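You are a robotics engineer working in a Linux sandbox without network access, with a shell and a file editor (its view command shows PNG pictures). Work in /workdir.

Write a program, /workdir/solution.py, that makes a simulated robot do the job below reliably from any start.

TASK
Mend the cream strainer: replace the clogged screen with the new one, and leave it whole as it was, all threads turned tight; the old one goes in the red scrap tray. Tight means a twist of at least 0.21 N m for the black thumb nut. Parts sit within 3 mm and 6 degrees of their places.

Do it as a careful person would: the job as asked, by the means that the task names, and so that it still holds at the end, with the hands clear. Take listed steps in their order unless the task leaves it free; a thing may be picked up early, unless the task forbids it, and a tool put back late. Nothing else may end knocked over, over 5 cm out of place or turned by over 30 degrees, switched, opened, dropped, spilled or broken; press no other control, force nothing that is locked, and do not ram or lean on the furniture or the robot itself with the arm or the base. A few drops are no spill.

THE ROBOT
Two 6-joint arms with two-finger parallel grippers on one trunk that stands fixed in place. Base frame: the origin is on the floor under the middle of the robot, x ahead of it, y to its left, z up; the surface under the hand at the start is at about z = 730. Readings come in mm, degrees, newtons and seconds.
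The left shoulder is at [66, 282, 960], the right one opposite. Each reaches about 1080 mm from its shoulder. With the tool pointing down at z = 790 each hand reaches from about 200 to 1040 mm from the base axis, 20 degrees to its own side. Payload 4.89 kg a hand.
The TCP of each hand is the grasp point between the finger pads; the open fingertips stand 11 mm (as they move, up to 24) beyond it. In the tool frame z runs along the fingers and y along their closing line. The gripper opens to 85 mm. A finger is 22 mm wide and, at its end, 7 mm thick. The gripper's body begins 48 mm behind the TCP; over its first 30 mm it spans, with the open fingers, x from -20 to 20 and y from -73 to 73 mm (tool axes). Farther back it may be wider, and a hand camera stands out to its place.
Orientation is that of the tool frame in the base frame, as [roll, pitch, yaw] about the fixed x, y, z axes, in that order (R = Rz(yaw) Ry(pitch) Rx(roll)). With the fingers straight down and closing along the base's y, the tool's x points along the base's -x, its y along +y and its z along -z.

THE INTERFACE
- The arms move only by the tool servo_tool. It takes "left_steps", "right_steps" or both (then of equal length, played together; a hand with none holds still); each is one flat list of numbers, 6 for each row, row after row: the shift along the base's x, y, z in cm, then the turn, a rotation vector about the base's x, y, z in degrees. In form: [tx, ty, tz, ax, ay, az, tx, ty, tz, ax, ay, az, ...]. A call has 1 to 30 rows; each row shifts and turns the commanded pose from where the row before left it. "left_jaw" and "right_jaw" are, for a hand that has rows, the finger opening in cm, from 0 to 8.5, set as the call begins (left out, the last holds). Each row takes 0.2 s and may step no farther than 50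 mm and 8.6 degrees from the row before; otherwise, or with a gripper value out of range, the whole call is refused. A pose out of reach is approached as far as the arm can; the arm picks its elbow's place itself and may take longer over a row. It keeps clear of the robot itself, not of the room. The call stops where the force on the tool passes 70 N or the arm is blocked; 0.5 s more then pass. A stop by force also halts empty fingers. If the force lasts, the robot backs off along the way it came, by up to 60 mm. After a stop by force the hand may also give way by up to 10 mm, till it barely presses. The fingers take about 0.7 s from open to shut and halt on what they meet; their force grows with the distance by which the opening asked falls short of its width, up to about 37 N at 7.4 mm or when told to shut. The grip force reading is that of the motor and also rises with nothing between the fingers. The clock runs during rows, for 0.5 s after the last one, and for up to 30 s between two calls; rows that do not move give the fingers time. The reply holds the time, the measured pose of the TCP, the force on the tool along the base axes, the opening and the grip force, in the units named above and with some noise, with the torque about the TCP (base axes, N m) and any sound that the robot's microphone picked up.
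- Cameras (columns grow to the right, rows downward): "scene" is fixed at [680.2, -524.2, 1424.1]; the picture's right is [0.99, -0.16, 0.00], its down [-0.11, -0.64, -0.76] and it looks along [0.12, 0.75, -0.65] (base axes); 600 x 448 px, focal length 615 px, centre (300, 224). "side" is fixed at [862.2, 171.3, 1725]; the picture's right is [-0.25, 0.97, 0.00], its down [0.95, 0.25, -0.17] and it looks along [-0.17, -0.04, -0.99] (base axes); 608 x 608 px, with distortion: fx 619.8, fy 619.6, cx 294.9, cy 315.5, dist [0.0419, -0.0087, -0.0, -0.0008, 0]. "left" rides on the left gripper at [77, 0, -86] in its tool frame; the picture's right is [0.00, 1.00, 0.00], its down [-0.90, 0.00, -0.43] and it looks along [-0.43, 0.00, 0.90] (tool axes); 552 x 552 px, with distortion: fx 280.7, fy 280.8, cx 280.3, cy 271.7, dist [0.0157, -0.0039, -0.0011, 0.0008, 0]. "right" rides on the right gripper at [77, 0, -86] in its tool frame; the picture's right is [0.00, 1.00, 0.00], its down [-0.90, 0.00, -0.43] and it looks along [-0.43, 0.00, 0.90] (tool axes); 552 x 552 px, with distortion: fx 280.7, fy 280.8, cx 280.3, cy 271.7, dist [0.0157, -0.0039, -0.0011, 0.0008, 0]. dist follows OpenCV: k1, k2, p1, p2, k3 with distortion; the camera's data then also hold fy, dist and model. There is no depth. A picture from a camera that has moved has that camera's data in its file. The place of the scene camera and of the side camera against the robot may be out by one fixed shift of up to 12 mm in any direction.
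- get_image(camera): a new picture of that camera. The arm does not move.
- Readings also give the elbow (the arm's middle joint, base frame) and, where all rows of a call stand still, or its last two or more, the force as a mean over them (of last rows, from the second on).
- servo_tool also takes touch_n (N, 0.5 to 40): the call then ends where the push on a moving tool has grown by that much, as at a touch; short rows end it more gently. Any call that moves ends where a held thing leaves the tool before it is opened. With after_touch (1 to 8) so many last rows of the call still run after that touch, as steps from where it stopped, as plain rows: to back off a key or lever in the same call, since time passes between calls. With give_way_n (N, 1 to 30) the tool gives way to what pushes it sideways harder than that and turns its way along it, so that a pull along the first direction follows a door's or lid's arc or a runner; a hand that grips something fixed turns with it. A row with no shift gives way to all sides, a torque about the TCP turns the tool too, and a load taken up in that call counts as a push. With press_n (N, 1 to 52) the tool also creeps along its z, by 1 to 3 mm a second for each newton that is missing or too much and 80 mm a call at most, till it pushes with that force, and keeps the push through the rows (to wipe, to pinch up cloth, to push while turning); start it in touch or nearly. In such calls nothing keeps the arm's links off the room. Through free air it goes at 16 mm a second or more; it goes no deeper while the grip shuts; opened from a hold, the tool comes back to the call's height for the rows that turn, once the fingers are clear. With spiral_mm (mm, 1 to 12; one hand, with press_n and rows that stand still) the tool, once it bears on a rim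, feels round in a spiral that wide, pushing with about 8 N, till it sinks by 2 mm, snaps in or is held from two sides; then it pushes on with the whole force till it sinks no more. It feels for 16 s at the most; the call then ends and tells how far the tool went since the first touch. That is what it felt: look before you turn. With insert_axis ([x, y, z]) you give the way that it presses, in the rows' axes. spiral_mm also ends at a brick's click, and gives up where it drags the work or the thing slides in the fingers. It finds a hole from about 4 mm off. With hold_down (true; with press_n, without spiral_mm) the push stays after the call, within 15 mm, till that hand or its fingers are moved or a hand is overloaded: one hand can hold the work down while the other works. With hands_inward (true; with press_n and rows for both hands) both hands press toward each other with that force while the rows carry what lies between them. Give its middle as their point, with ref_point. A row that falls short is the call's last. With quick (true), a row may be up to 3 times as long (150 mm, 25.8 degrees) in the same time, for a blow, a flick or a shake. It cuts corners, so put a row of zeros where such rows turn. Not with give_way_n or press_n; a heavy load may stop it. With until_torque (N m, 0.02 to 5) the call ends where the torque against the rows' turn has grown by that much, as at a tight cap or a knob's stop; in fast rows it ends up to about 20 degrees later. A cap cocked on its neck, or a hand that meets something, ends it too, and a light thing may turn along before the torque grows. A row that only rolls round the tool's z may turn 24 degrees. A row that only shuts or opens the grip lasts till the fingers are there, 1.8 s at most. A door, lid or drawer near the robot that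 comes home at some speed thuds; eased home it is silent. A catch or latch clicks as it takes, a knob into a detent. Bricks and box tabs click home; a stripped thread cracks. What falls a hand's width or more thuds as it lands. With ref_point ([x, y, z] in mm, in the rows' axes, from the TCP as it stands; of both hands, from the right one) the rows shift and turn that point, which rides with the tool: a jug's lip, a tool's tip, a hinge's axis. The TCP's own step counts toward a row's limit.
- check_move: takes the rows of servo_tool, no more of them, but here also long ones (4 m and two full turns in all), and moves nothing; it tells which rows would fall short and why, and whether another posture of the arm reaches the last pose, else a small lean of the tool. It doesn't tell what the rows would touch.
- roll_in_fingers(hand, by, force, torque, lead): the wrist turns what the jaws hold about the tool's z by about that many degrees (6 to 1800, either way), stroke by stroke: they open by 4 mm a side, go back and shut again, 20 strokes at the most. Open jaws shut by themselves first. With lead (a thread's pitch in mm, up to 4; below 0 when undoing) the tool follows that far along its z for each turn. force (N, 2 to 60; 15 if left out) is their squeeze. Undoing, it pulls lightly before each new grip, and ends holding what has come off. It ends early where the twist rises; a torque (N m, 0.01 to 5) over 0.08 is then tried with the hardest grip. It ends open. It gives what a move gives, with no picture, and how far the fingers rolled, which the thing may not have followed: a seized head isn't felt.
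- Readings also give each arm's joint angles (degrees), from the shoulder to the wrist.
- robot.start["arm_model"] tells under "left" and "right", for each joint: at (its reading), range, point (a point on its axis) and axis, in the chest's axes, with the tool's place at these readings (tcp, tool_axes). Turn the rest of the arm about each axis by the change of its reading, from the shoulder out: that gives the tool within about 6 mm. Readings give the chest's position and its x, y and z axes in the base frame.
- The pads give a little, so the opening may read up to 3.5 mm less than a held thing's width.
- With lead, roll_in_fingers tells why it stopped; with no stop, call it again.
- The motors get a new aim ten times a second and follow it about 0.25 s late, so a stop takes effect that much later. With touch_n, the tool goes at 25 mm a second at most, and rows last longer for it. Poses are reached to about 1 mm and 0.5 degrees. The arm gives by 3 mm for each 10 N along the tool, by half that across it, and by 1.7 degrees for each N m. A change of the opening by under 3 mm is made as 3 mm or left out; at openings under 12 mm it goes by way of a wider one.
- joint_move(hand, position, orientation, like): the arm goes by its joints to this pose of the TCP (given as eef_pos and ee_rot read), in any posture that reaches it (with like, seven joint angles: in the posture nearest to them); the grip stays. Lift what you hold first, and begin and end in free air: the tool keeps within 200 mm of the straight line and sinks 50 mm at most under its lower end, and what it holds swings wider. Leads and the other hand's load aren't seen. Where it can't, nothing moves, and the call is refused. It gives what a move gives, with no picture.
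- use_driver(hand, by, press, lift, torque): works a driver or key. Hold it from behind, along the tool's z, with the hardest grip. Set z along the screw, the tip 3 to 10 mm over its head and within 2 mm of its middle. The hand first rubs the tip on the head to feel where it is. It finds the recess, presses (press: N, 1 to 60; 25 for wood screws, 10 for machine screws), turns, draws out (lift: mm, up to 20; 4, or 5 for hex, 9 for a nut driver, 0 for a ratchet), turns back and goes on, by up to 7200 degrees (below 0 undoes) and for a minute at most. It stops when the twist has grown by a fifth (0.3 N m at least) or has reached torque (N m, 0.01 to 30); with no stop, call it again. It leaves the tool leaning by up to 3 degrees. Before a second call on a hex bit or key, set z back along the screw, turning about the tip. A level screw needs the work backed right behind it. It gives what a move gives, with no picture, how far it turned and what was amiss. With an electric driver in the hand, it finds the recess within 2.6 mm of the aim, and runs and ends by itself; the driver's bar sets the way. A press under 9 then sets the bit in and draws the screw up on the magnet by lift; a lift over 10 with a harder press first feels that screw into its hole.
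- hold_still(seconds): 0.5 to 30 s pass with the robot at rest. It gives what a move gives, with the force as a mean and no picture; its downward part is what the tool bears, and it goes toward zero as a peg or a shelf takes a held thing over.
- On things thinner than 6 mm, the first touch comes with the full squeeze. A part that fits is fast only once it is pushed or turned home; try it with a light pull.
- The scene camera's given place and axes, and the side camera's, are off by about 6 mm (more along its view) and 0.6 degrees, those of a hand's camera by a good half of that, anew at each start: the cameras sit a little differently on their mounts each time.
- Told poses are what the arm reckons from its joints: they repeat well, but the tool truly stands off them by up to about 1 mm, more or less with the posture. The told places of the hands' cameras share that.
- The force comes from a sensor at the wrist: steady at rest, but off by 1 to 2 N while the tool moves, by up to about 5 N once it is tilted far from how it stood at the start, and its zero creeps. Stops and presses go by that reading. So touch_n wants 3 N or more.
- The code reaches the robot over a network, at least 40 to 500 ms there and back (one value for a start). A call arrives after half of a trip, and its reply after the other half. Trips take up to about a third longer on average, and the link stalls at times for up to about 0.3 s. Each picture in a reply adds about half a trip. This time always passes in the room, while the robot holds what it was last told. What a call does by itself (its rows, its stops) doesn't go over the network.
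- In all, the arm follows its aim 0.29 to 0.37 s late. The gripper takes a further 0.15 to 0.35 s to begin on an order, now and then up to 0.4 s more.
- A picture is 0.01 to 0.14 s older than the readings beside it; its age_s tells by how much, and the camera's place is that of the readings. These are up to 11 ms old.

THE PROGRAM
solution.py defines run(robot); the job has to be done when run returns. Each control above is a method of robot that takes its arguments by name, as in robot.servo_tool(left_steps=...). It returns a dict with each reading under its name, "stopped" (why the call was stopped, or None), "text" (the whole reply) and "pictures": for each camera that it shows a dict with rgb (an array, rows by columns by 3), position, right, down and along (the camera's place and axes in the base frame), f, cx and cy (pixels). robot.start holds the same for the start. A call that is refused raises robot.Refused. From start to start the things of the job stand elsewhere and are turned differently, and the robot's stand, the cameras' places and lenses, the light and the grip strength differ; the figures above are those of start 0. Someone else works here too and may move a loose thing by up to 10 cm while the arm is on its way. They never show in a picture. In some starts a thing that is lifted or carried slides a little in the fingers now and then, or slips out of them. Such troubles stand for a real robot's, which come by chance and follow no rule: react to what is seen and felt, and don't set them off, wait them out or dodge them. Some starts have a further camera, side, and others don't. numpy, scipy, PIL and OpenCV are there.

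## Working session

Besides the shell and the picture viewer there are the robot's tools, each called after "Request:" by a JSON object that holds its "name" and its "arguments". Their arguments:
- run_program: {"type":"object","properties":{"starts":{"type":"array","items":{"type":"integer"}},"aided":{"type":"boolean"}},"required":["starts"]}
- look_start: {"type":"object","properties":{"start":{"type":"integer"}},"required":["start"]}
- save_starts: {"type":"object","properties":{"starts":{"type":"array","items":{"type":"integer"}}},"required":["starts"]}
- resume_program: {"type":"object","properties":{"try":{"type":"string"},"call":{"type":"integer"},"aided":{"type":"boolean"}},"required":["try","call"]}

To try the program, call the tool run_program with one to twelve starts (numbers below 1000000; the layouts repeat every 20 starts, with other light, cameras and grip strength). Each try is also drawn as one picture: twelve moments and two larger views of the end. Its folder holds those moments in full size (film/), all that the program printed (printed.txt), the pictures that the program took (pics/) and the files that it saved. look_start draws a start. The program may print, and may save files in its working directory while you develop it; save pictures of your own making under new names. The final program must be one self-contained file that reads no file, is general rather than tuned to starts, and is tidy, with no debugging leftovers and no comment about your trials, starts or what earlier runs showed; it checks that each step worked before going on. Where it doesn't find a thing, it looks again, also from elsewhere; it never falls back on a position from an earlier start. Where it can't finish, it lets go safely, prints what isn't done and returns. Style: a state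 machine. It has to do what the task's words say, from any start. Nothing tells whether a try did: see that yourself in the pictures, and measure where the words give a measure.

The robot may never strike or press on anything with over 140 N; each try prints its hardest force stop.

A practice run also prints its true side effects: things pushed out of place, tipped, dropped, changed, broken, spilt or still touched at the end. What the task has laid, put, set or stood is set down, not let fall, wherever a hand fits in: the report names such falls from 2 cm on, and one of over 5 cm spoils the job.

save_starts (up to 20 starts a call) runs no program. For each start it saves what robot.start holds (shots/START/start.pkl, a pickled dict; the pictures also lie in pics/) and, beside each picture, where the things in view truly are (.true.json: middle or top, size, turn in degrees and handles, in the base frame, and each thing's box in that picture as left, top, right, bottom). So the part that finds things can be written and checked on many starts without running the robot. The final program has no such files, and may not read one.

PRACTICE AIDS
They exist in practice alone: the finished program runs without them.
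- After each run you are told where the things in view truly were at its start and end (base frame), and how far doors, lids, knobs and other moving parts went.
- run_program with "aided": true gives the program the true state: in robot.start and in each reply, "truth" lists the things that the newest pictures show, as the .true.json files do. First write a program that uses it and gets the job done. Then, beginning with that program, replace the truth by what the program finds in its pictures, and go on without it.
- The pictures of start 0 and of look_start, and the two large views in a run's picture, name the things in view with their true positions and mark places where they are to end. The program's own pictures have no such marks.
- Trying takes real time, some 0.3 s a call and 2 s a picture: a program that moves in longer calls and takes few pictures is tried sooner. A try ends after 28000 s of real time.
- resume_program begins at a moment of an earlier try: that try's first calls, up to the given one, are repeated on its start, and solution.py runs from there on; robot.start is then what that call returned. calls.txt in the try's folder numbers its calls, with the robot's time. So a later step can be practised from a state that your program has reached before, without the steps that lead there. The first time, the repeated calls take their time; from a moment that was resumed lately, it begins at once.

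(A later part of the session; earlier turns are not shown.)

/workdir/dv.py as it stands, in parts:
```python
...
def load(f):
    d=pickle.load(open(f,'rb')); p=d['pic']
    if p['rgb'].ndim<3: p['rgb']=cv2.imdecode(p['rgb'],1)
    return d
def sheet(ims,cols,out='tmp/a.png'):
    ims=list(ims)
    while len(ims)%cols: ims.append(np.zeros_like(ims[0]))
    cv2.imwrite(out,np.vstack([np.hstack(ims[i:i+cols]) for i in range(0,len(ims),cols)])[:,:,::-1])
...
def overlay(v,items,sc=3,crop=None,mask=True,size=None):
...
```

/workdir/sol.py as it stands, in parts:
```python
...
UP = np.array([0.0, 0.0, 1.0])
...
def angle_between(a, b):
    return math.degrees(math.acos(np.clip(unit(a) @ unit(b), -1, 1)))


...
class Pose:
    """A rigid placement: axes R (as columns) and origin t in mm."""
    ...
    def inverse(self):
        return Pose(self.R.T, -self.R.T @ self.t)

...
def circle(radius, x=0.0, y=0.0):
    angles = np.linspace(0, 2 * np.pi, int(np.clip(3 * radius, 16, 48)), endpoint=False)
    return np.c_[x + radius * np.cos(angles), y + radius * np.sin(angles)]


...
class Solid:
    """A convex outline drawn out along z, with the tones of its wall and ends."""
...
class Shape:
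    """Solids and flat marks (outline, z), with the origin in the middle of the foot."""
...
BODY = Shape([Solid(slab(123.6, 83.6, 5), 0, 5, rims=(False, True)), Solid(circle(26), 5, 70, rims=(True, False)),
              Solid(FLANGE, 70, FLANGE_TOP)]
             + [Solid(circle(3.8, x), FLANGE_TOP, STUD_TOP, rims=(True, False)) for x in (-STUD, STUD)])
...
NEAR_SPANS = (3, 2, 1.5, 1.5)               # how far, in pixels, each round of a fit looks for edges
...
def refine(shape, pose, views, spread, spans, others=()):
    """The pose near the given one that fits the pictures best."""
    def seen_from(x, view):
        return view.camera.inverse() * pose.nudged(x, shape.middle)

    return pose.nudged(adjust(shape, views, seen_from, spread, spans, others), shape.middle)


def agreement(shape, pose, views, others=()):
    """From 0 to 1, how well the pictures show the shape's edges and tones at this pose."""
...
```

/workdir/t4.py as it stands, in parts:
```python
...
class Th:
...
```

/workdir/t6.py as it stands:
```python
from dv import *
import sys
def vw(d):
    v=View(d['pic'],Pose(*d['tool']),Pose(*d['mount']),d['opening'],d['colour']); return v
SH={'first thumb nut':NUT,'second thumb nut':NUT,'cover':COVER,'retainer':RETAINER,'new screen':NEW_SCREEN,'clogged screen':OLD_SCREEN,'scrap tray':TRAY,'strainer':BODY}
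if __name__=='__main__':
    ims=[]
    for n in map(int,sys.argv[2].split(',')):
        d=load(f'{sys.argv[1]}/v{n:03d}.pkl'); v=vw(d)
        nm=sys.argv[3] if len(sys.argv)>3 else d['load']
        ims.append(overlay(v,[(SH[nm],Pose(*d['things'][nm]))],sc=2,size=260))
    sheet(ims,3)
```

View /workdir/runs/012_start0/film.png

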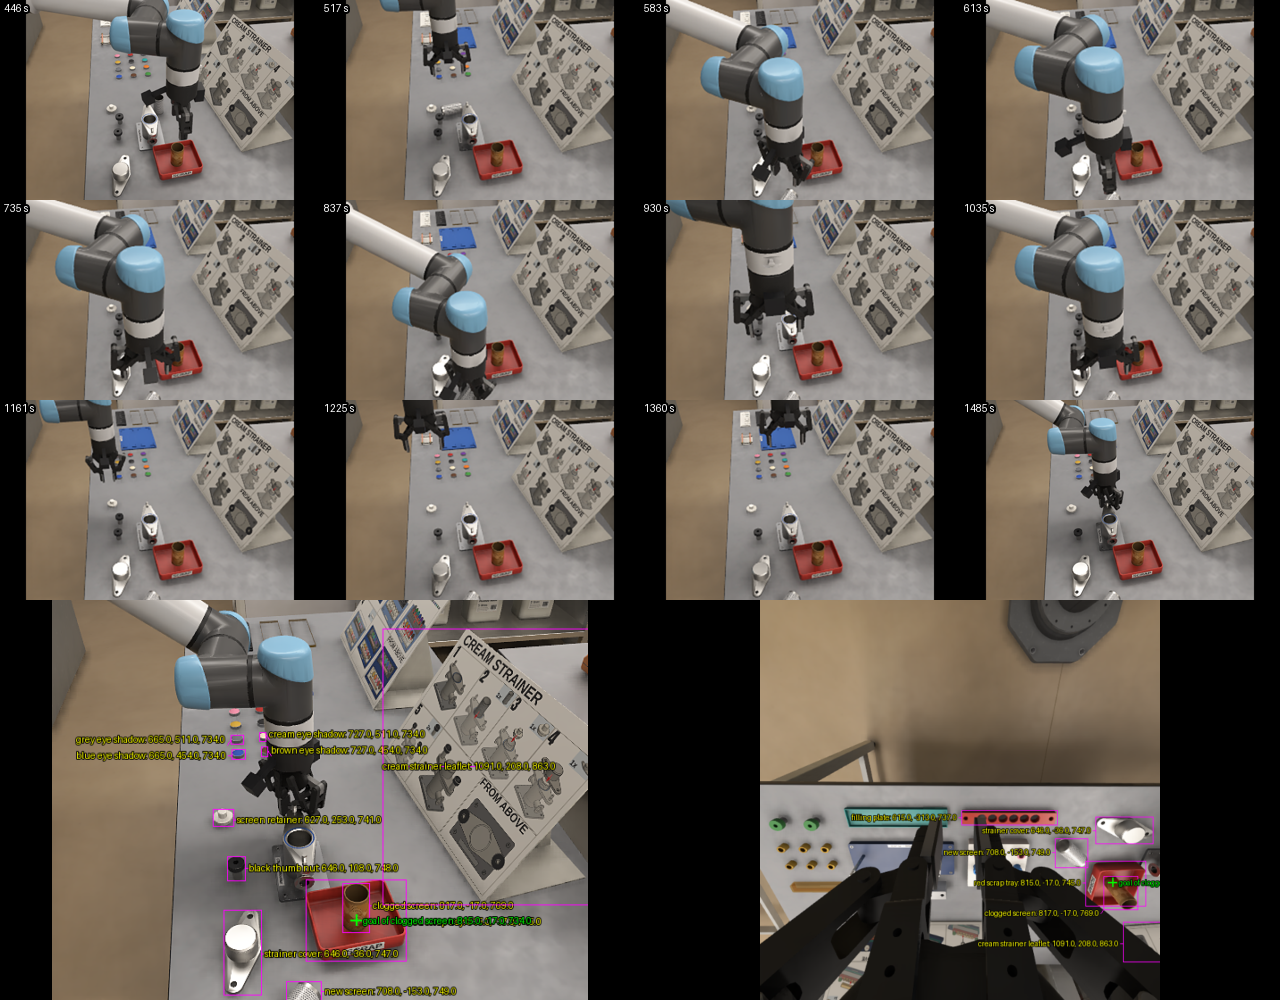

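```bash
cd /workdir && grep -v "^ *[0-9.]* *[0-9]* [lr] " runs/012_start0/log.txt | cut -c1-170 | sed -n '71,104p'; sed -n '/^ 574.3 PICK/,/^ 617.4 PICK/p' runs/012_start0/log.txt | cut -c1-200 | head -24; python3 - <<'E'
from t6 import *
ims=[]
for n,nm in ((6,'new screen'),(3,'new screen'),(17,'new screen'),(22,'new screen'),(81,'retainer'),(85,'retainer'),(86,'retainer'),(92,'retainer')):
    d=load(f'runs/012_start0/v{n:03d}.pkl'); v=vw(d)
    p=Pose(*load(f'runs/012_start0/v{ {6:9,3:9,81:84}.get(n,n):03d}.pkl')['things'][nm])
    ims.append(overlay(v,[(SH[nm],p)],sc=2,size=200,mask=False))
sheet(ims,4)
E
```

```text
1119.8 CONFIRM 85 retainer [0.73, 0.73] ERR [0.3, -1.5, 0.9] tilt 134/131 yaw -10.1/3.0
1123.3 CONFIRM 86 retainer [0.59, 0.58] ERR [0.2, -1.0, 0.9] tilt 134/131 yaw -9.3/3.0
1142.2 DOWN [-0.2, -0.0, -0.1]
1155.0 PICK [87, 88, 89] retainer [0.87, 0.75, 0.65, 0.57, 0.55] [630.9, 281.3, 741.7] ERR [-0.1, 0.3, 0.7] tilt 0/0 yaw 0.9/-44.0
1161.1 CONFIRM 90 retainer [0.85, 0.85] ERR [-0.0, 0.1, 0.7] tilt 0/0 yaw 0.9/-44.0
1164.1 CONFIRM 91 retainer [0.76, 0.76] ERR [-0.2, -0.5, 0.7] tilt 0/0 yaw 0.9/-44.0
1166.6 CONFIRM 92 retainer [0.79, 0.78] ERR [-0.2, -0.7, 0.7] tilt 0/0 yaw 0.9/-44.0
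1185.5 DOWN [-0.5, 0.3, 0.2]
1185.5 STATE TEST second thumb nut
1185.5 STATE RECOVER
1189.6 CONFIRM 93 second thumb nut [0.94, 0.94] ERR [0.3, 0.3, 0.2] tilt 0/0 yaw 10.3/-110.0
1192.3 CONFIRM 94 second thumb nut [0.87, 0.87] ERR [0.2, 0.1, 0.2] tilt 0/0 yaw 10.3/-110.0
1195.3 CONFIRM 95 second thumb nut [0.82, 0.82] ERR [0.1, -0.0, 0.2] tilt 0/0 yaw 10.3/-110.0
1220.1 DROPPED second thumb nut
1220.1 STATE RECOVER
1233.3 PICK [96, 97, 98] second thumb nut [0.91, 0.64, 0.57, 0.57, 0.43] [758.6, 200.7, 742.0] ERR [-0.4, 0.7, -0.0] tilt 78/77 yaw -51.8/-92.0
1252.5 PICK [99, 100, 101] second thumb nut [0.88, 0.45, 0.38, 0.37, 0.37] [759.0, 200.2, 741.9] ERR [-0.0, 0.2, -0.1] tilt 77/77 yaw -50.9/-92.0
1258.7 CONFIRM 102 second thumb nut [0.97, 0.97] ERR [-0.5, 0.2, -0.1] tilt 77/77 yaw -51.0/-92.0
1261.9 CONFIRM 103 second thumb nut [0.93, 0.93] ERR [-0.5, 0.0, -0.1] tilt 77/77 yaw -51.0/-92.0
1265.4 SETBACK the fingers met something on their way to the second thumb nut [0.93, 0.93] view 103 ERR [-0.5, 0.0, -0.1] tilt 77/77 yaw -51.0/-92.0
1265.4 STATE RECOVER
1278.3 PICK [104, 105, 106] second thumb nut [0.81, 0.55, 0.49, 0.46, 0.46] [758.6, 200.1, 742.0] ERR [-0.4, 0.1, -0.0] tilt 77/77 yaw -52.5/-92.0
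1295.8 PICK [107, 108, 109] second thumb nut [0.89, 0.38, 0.37, 0.36, 0.35] [758.7, 200.0, 742.1] ERR [-0.3, 0.0, 0.1] tilt 77/77 yaw -52.0/-92.0
1304.1 CONFIRM 110 second thumb nut [0.94, 0.94] ERR [-0.7, -0.1, 0.1] tilt 77/77 yaw -51.7/-92.0
1307.9 CONFIRM 111 second thumb nut [0.95, 0.95] ERR [-0.7, -0.2, 0.1] tilt 77/77 yaw -51.9/-92.0
1311.5 SETBACK the fingers met something on their way to the second thumb nut [0.95, 0.95] view 111 ERR [-0.7, -0.2, 0.1] tilt 77/77 yaw -51.9/-92.0
1311.5 STATE RECOVER
1325.0 PICK [112, 113, 114] second thumb nut [0.84, 0.5, 0.49, 0.48, 0.47] [758.6, 200.0, 742.0] ERR [-0.4, 0.0, -0.0] tilt 77/77 yaw -52.5/-92.0
1341.0 PICK [115, 116, 117] second thumb nut [0.88, 0.4, 0.37, 0.37, 0.36] [758.3, 199.9, 742.4] ERR [-0.7, -0.1, 0.4] tilt 75/77 yaw -52.2/-92.0
1348.7 CONFIRM 118 second thumb nut [0.92, 0.92] ERR [-0.9, -0.3, 0.4] tilt 75/77 yaw -51.8/-92.0
1351.9 CONFIRM 119 second thumb nut [0.91, 0.91] ERR [-0.8, -0.3, 0.4] tilt 75/77 yaw -51.7/-92.0
1355.2 SETBACK the fingers met something on their way to the second thumb nut [0.91, 0.91] view 119 ERR [-0.8, -0.3, 0.4] tilt 75/77 yaw -51.7/-92.0
1355.2 STATE RECOVER
1368.2 PICK [120, 121, 122] second thumb nut [0.81, 0.48, 0.47, 0.46, 0.44] [758.5, 200.1, 742.0] ERR [-0.5, 0.1, -0.0] tilt 77/77 yaw -52.2/-92.0
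 574.3 PICK [12, 13, 14] new screen [0.87, 0.86, 0.63, 0.6, 0.56] [701.8, -145.5, 748.8] ERR [-0.2, 0.5, -0.2] tilt 90/90 yaw 138.6/138.0
 582.6   51 l 7 [1.5, 16.7, -32.5, -0.1, 0.1, -41.4] {'left_jaw': 5.1} -> [710.2, -135.7, 867.5] [180.0, 0.0, -131.2] F [0.0, -0.2, 0.0] Mz -0.02 o 51.1 j7 80.3  
 582.6 CONFIRM 15 new screen [0.85, 0.84] ERR [-0.1, 0.5, -0.2] tilt 90/90 yaw 138.7/138.0
 585.4   53 l 6 [0.3, -0.0, -71.4, -0.0, -0.0, -0.1]  -> [710.5, -135.9, 795.9] [-180.0, 0.0, -131.5] F [0.1, 0.6, -0.1] Mz -0.02 o 51.1 j7 80.0  
 585.4 CONFIRM 16 new screen [0.72, 0.72] ERR [-0.2, 0.5, -0.2] tilt 90/90 yaw 138.4/138.0
 589.0   55 l 10 [-0.1, 0.1, -38.3, 0.0, 0.0, -0.0] {'touch_n': 5} -> [710.3, -135.9, 757.7] [179.9, 0.0, -131.7] F [0.2, 0.3, -0.2] Mz -0.01 o 50.9 j7 79.9  
 589.0 CONFIRM 17 new screen [0.69, 0.7] ERR [-0.0, 0.5, -0.2] tilt 90/90 yaw 138.4/138.0
 591.1   57 l 1 [0.0, 0.0, 0.0, 0.0, 0.0, 0.0] {'left_jaw': 2.5} -> [710.3, -135.9, 757.9] [180.0, 0.0, -131.6] F [0.3, 0.4, 0.0] Mz -0.02 o 36.0 j7 79.9  
 592.4   58 l 2 [0.0, 0.0, 6.0, 0.0, 0.0, 0.0] {'touch_n': 12} -> [710.2, -136.0, 763.7] [180.0, 0.0, -131.6] F [0.4, 0.1, -0.5] Mz -0.01 o 36.0 j7 79.9  
 594.8   59 l 7 [0.0, 0.0, 107.2, 0.0, 0.0, 0.0]  -> [710.3, -135.9, 871.0] [179.9, 0.0, -131.6] F [0.5, 0.1, -0.8] Mz -0.03 o 36.0 j7 79.9  
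 596.1   60 l 2 [6.0, -7.7, -0.1, -0.1, -0.1, 0.1]  -> [715.9, -143.1, 871.0] [179.9, 0.0, -131.7] F [0.4, -0.1, -0.5] Mz -0.01 o 36.0 j7 80.1  
 598.2   61 l 6 [0.4, -0.5, -73.1, -0.1, -0.1, 0.2]  -> [717.1, -143.5, 798.3] [180.0, 0.1, -131.2] F [0.5, -0.1, -0.2] Mz -0.03 o 36.0 j7 80.6  
 600.9   62 l 9 [-0.8, -0.1, -35.4, -0.1, 0.1, -0.3] {'touch_n': 5} -> [716.0, -143.8, 762.6] [-180.0, 0.1, -131.6] F [0.3, 0.1, -0.3] Mz -0.02 o 36.0 j7 80.1  
 603.2   63 l 10 [0.0, 0.0, -15.0, 0.0, 0.0, 0.0] {'touch_n': 5} -> [716.5, -143.8, 757.8] [-180.0, 0.1, -131.6] F [0.6, 0.2, 0.1] Mz -0.02 o 36.0 j7 80.1 row 7 (left hand): the force on the tool chan
 604.7   64 l 1 [0.0, 0.0, 0.0, 0.0, 0.0, 0.0] {'left_jaw': 5.0} -> [716.5, -143.8, 757.8] [-180.0, 0.1, -131.6] F [0.5, 0.5, 0.0] Mz -0.02 o 49.7 j7 80.1  
 604.7 DOWN [0.2, -0.2, -0.1]
 606.9   65 l 7 [0.0, 0.0, 109.7, 0.0, 0.0, 0.0]  -> [715.9, -143.6, 867.6] [-180.0, 0.1, -131.6] F [0.2, 0.3, -0.5] Mz -0.02 o 49.7 j7 80.1  
 609.3   66 l 7 [-7.9, -9.5, 32.6, -0.1, 0.0, 41.6] {'left_jaw': 8.5} -> [708.5, -153.5, 900.1] [-179.7, -0.3, -90.1] F [0.8, 0.2, -0.5] Mz -0.03 o 85.2 j7 122.5  
 613.3   68 l 13 [-0.5, 0.4, 0.1, 0.4, -0.0, -89.9] {'left_jaw': 8.5} -> [708.3, -153.5, 899.7] [179.8, 0.2, -179.8] F [0.4, -0.3, -0.1] Mz -0.02 o 85.2 j7 32.9  
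 617.4   70 l 13 [-0.3, 0.4, 0.5, -0.0, 0.3, -90.2] {'left_jaw': 8.5} -> [708.4, -153.4, 900.4] [179.8, 0.1, 89.9] F [0.5, 0.3, 0.0] Mz -0.03 o 85.2 j7 -57.5  
 617.4 PICK [18, 19, 20] new screen [0.88, 0.87, 0.64, 0.62, 0.59] [708.3, -153.9, 748.8] ERR [0.3, 0.1, -0.2] tilt 90/90 yaw 138.6/138.0
```

View /workdir/tmp/a.png

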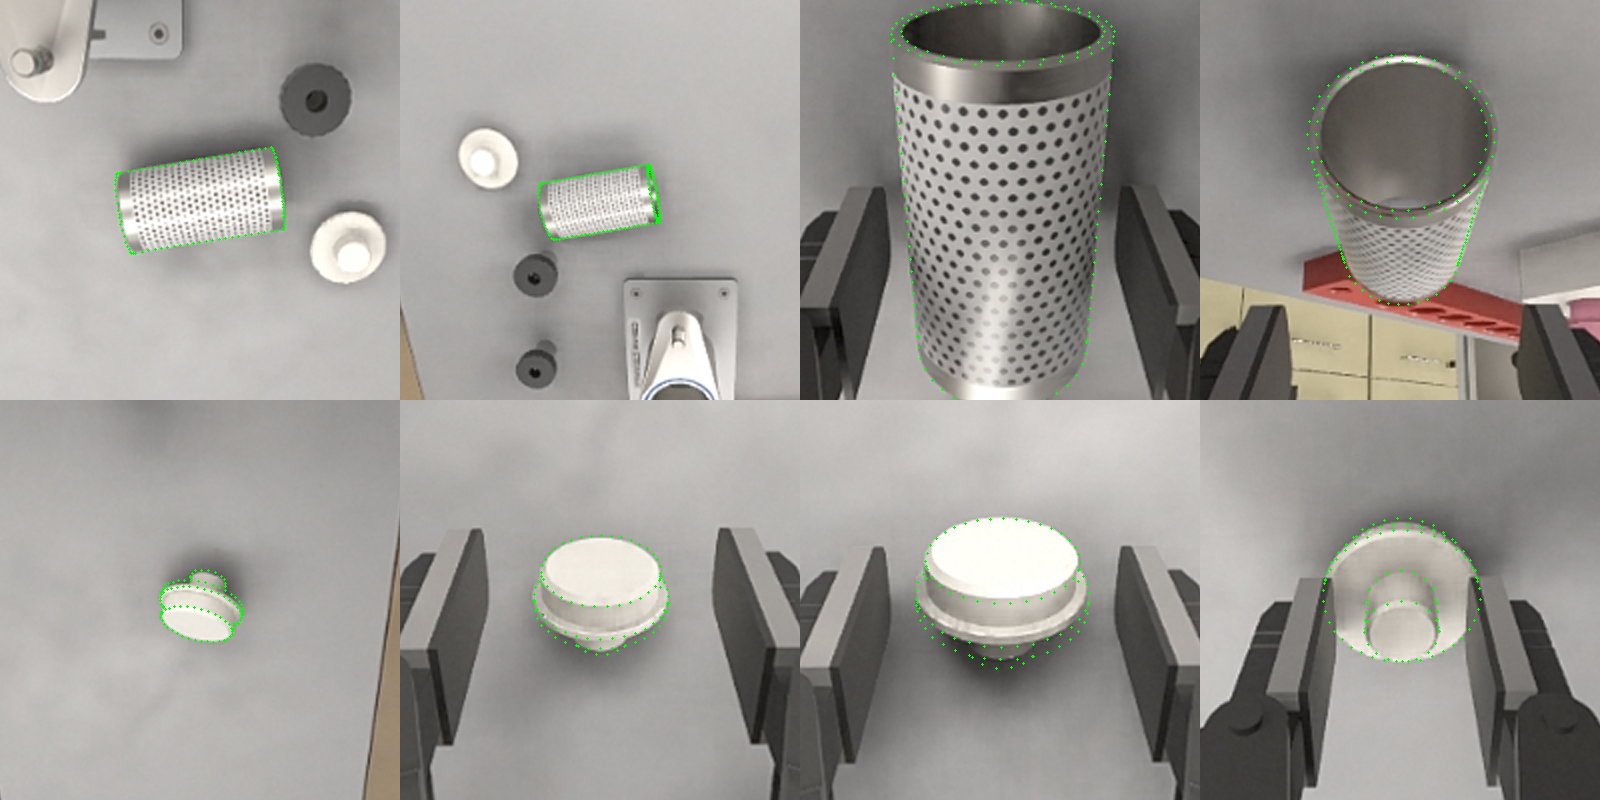

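```bash
cd /workdir && cat > t9.py <<'E'
from t6 import *
c=[]
for f in sorted(glob.glob('runs/010_start[012]/v0[2-6]?.pkl')+glob.glob('runs/012_*/v*.pkl')):
    d=pickle.load(open(f,'rb'))
    p=Pose(*d['things']['strainer'])
    cam=Pose(*d['tool'])*Pose(*d['mount']); q=cam.inverse()(p(UP*40)); u=q[:2]/q[2]*280+276
    if q[2]>0 and 90<u[0]<462 and 90<u[1]<330: c.append((angle_between(cam.t-p(UP*40),UP),np.linalg.norm(q),f))
c.sort(key=lambda e:-e[0]+e[1]*.05); ims=[]; last=[]
for a,dist,f in c:
    if any(abs(a-b)+abs(dist-e)<4 for b,e in last): continue
    last.append((a,dist))
    d=load(f); v=vw(d); print(round(a),round(dist),f)
    ims.append(overlay(v,[(BODY,Pose(*d['things']['strainer']))],sc=2,size=260,mask=False))
    if len(ims)==6: break
sheet(ims,3)
E
python3 t9.py
```

```text
44 250 runs/012_start0/v009.pkl
41 289 runs/010_start2/v032.pkl
37 287 runs/012_start0/v007.pkl
34 237 runs/010_start2/v060.pkl
33 226 runs/010_start0/v060.pkl
33 264 runs/010_start1/v032.pkl
```

View /workdir/tmp/a.png

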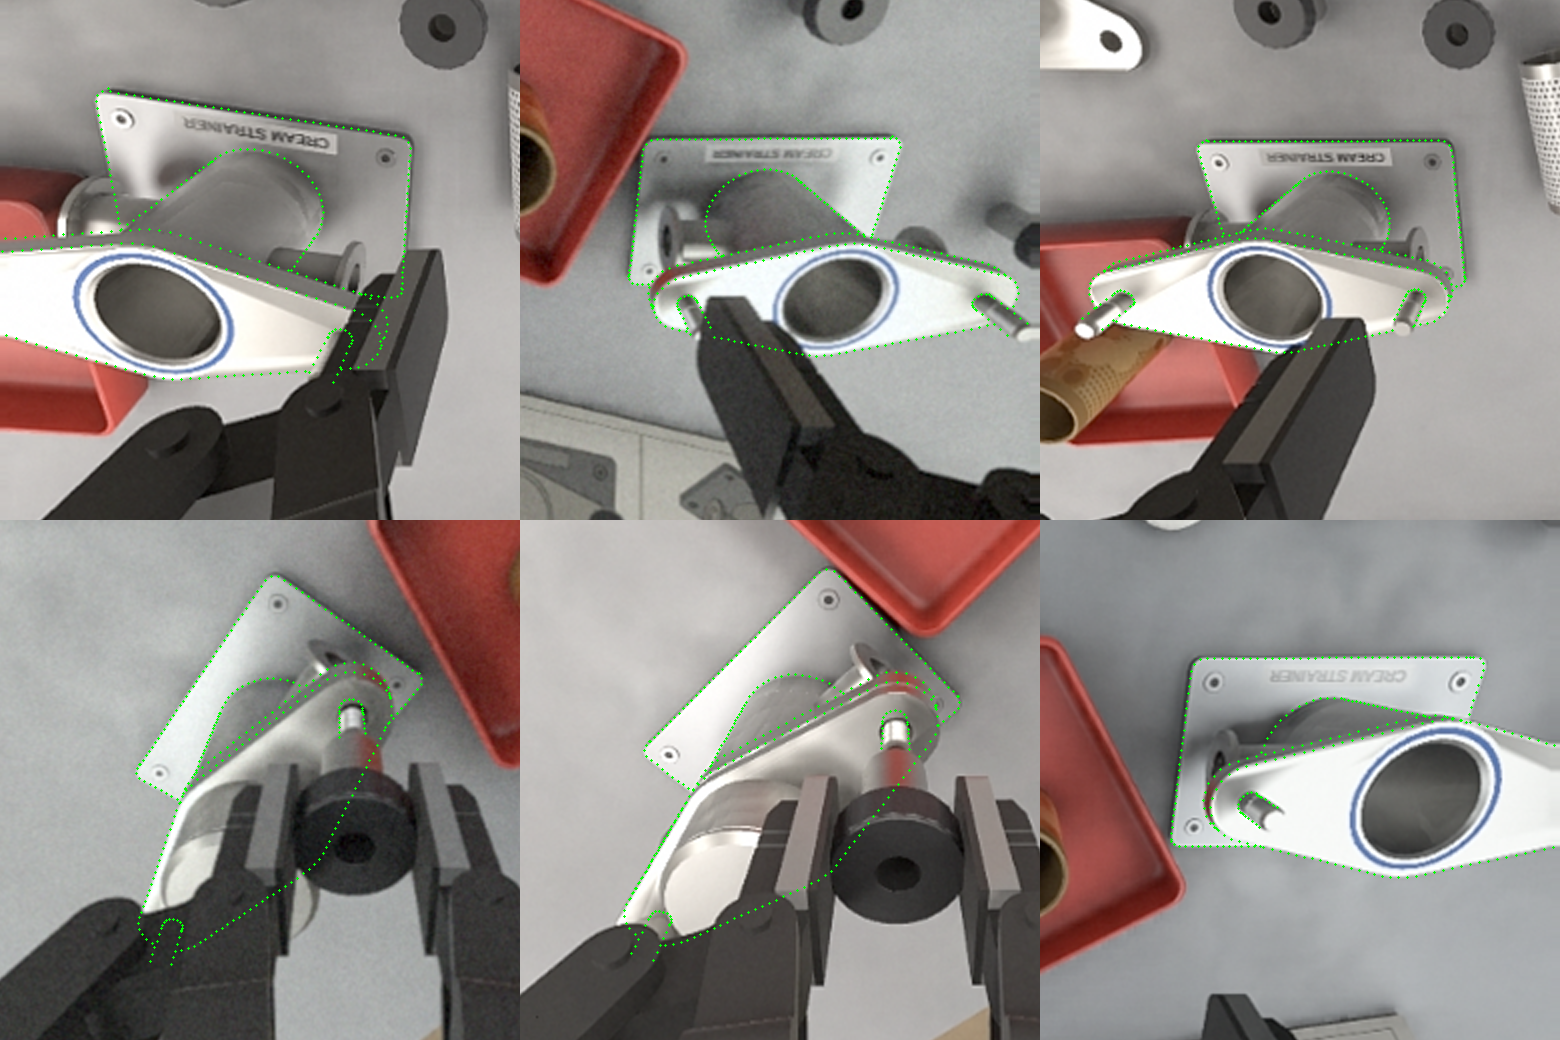

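```bash
cd /workdir && python3 - <<'E'
import pickle,numpy as np
s=pickle.load(open('shots/0/start.pkl','rb'))
for side in ('left','right'):
    m=s['arm_model'][side]
    for k,v in m.items(): print(side,k,np.round(v,2).tolist())
E
grep " l " runs/012_start0/log.txt | sed -n '/^11[12]/p;/^114/p' | cut -c1-190 | head -20
```

```text
left at [-2.39, 12.89, 0.01, 86.53, 99.39, 89.97, -2.41]
left range [[-170.0, 170.0], [-95.0, 112.0], [0.0, 0.0], [2.0, 164.0], [-66.0, 273.0], [-170.0, 170.0], [-175.0, 175.0]]
left point [[60.0, 420.0, 0.0], [65.8, 282.1, 0.0], [65.8, 282.1, 0.0], [155.0, 417.0, 414.3], [541.4, 433.1, 350.1], [546.7, 306.2, 350.1], [646.6, 310.4, 250.1]]
left axis [[0.0, 0.0, -1.0], [-0.04, 1.0, 0.0], [0.0, 0.0, 0.0], [-0.04, 1.0, 0.0], [0.04, -1.0, 0.0], [1.0, 0.04, -0.0], [0.0, 0.0, 1.0]]
1111.4   230 l 13 [-0.5, -0.1, -0.0, -0.1, -0.0, -90.4] {'left_jaw': 8.5} -> [629.8, 277.3, 900.1] [-180.0, 0.0, 90.0] F [0.6, -0.2, 0.3] Mz -0.02 o 84.7 j7 -89.1  
1117.0   232 l 8 [-3.4, -9.1, -32.0, 44.2, -7.3, -18.7] {'left_jaw': 5.1} -> [626.3, 268.4, 868.6] [-179.7, -45.0, 71.2] F [-1.1, 0.7, 0.7] Mz -0.09 o 50.9 j7 -90.0  
1119.8   234 l 6 [0.2, -0.5, -74.8, -0.1, -0.2, -0.8]  -> [626.3, 268.6, 793.1] [179.8, -45.0, 70.6] F [-0.8, 1.1, 1.5] Mz -0.07 o 50.9 j7 -91.3  
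1123.3   236 l 10 [-0.1, -0.9, -37.0, 0.0, 0.1, 0.5] {'touch_n': 5} -> [625.9, 267.0, 756.1] [179.8, -45.0, 71.1] F [-1.1, 1.0, 1.2] Mz -0.11 o 50.9 j7 -90.3  
1125.3   238 l 2 [0.2, 0.7, -0.0, 0.0, 0.1, 0.5]  -> [626.3, 267.9, 756.3] [-179.5, -44.9, 71.1] F [-1.0, 1.0, 1.0] Mz -0.08 o 50.9 j7 -89.8  
1127.0   239 l 1 [0.0, 0.0, 0.0, 0.0, 0.0, 0.0] {'left_jaw': 2.5} -> [626.3, 267.9, 756.3] [-179.5, -44.9, 71.1] F [-0.8, 0.8, 0.8] Mz -0.07 o 36.5 j7 -89.8  
1128.3   240 l 2 [0.0, 0.0, 6.0, 0.0, 0.0, 0.0] {'touch_n': 12} -> [626.2, 267.8, 762.2] [-179.5, -44.9, 71.2] F [-0.8, 1.0, 0.5] Mz -0.08 o 36.5 j7 -89.8  
1140.5   244 l 10 [0.0, 0.0, -15.0, 0.0, 0.0, 0.0] {'touch_n': 5} -> [633.1, 288.5, 758.8] [-179.6, 44.9, 72.0] F [1.8, 0.0, 0.8] Mz -0.19 o 36.5 j7 -132.9 row 7 (left hand): the force on th
1142.2   245 l 1 [0.0, 0.0, 0.0, 0.0, 0.0, 0.0] {'left_jaw': 5.05} -> [633.1, 288.5, 758.8] [-179.6, 44.9, 72.0] F [1.3, 0.1, 0.6] Mz -0.15 o 51.1 j7 -132.9  
1144.5   246 l 7 [0.0, 0.0, 109.4, 0.0, 0.0, 0.0]  -> [633.0, 288.7, 868.1] [-179.6, 44.9, 72.0] F [1.3, -0.1, -0.1] Mz -0.14 o 51.1 j7 -132.9  
1147.0   247 l 8 [-3.7, -11.9, 32.1, 44.1, -7.4, 18.2] {'left_jaw': 8.5} -> [629.9, 276.2, 900.4] [179.8, 0.4, 89.8] F [0.9, -0.2, 0.4] Mz -0.04 o 85.2 j7 -89.3  Traceback (most recent call last):
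  File "<stdin>", line 5, in <module>
    return _wrapfunc(a, 'round', decimals=decimals, out=out)
    return _wrapit(obj, method, *args, **kwds)
    result = getattr(arr, method)(*args, **kwds)
numpy._core._exceptions._UFuncOutputCastingError: Cannot cast ufunc 'multiply' output from dtype('float64') to dtype('bool') with casting rule 'same_kind'
```

```bash
cd /workdir && ls runs/012_start0/film; python3 - <<'E'
import cv2,glob,numpy as np
f=sorted(glob.glob('runs/012_start0/film/*'))
a=[cv2.imread(x) for x in f]
print([x.shape for x in a][:3])
cv2.imwrite('tmp/a.png',np.hstack([a[0],a[1],a[5]]))
E
```

```text
00_446s.png
01_517s.png
02_583s.png
03_613s.png
04_735s.png
05_837s.png
06_930s.png
07_1035s.png
08_1161s.png
09_1225s.png
10_1360s.png
11_1485s.png
[(400, 640, 3), (400, 640, 3), (400, 640, 3)]
```

View /workdir/tmp/a.png

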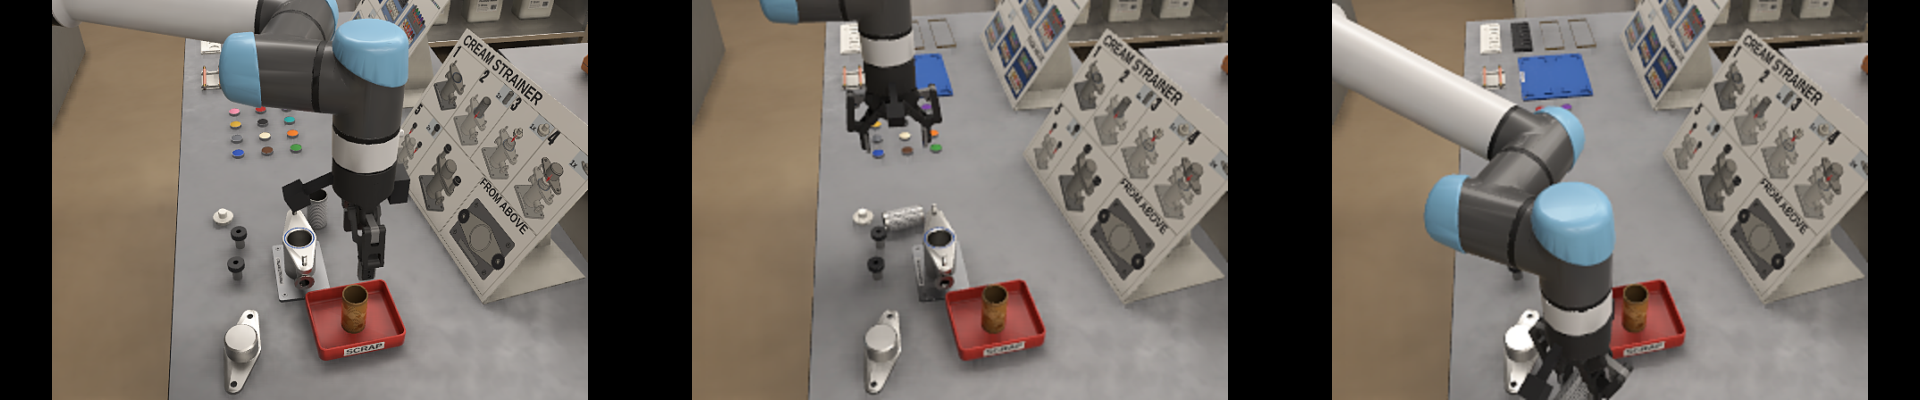

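```bash
cd /workdir && cat > t10.py <<'E'
from t6 import *
from t4 import Th
def others(d,*skip): return [Th(SH[k],Pose(*p)) for k,p in d['things'].items() if k not in skip]
G=[]
for r,ns,k in (('012_start0',(81,82,83,84,85,86),86),('012_start0',(87,88,89,90,91,92),92),('010_start1',(39,40,41),41),('010_start2',(39,40,41),41),('010_start12',(65,66,67),67),('010_start1',(23,24),24),('010_start2',(44,),44)):
    d=load(f'runs/{r}/v{k:03d}.pkl'); G.append(([vw(load(f'runs/{r}/v{n:03d}.pkl')) for n in ns],Pose(*d['things']['retainer']),others(d,'retainer')))
def mk(p):
    pr,ph,fr,ft,kr,H=p
    return Shape([Solid(circle(pr),0,ph,rims=(True,False)),Solid(circle(fr),ph,ft,ends='white'),Solid(circle(kr),ft,H,ends='white')])
def score(p):
    sh=mk(p); o=[]
    for i,(vs,pose,ot) in enumerate(G):
        q=refine(sh,pose,vs,(2,2,1,3,3,3) if i==0 else (2,2,.3,0,0,0),NEAR_SPANS,ot); o.append(agreement(sh,q,vs,ot))
    return o[0]*3/9+sum(o[1:])/9,np.round(o,2)
p=[16,8,18.4,11,8,23]; b=score(p); print(p,b)
for it in range(2):
  for i in range(6):
    for s in (.4,-.4):
        while True:
            q=list(p); q[i]=round(q[i]+s,1); c=score(q)
            if c[0]>b[0]: p,b=q,c
            else: break
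  print(p,b)
E
time python3 t10.py
```

```text
[16, 8, 18.4, 11, 8, 23] (np.float64(0.7554496601977909), array([0.73, 0.82, 0.77, 0.74, 0.78, 0.71, 0.78]))
[15.2, 9.6, 18.4, 10.6, 8, 22.6] (np.float64(0.811846188325198), array([0.74, 0.86, 0.85, 0.81, 0.86, 0.81, 0.9 ]))
[15.2, 9.6, 18.4, 10.2, 8, 22.2] (np.float64(0.8213177833912935), array([0.77, 0.86, 0.86, 0.81, 0.86, 0.78, 0.92]))
real	0m18.697s
user	0m17.134s
sys	0m1.771s
```

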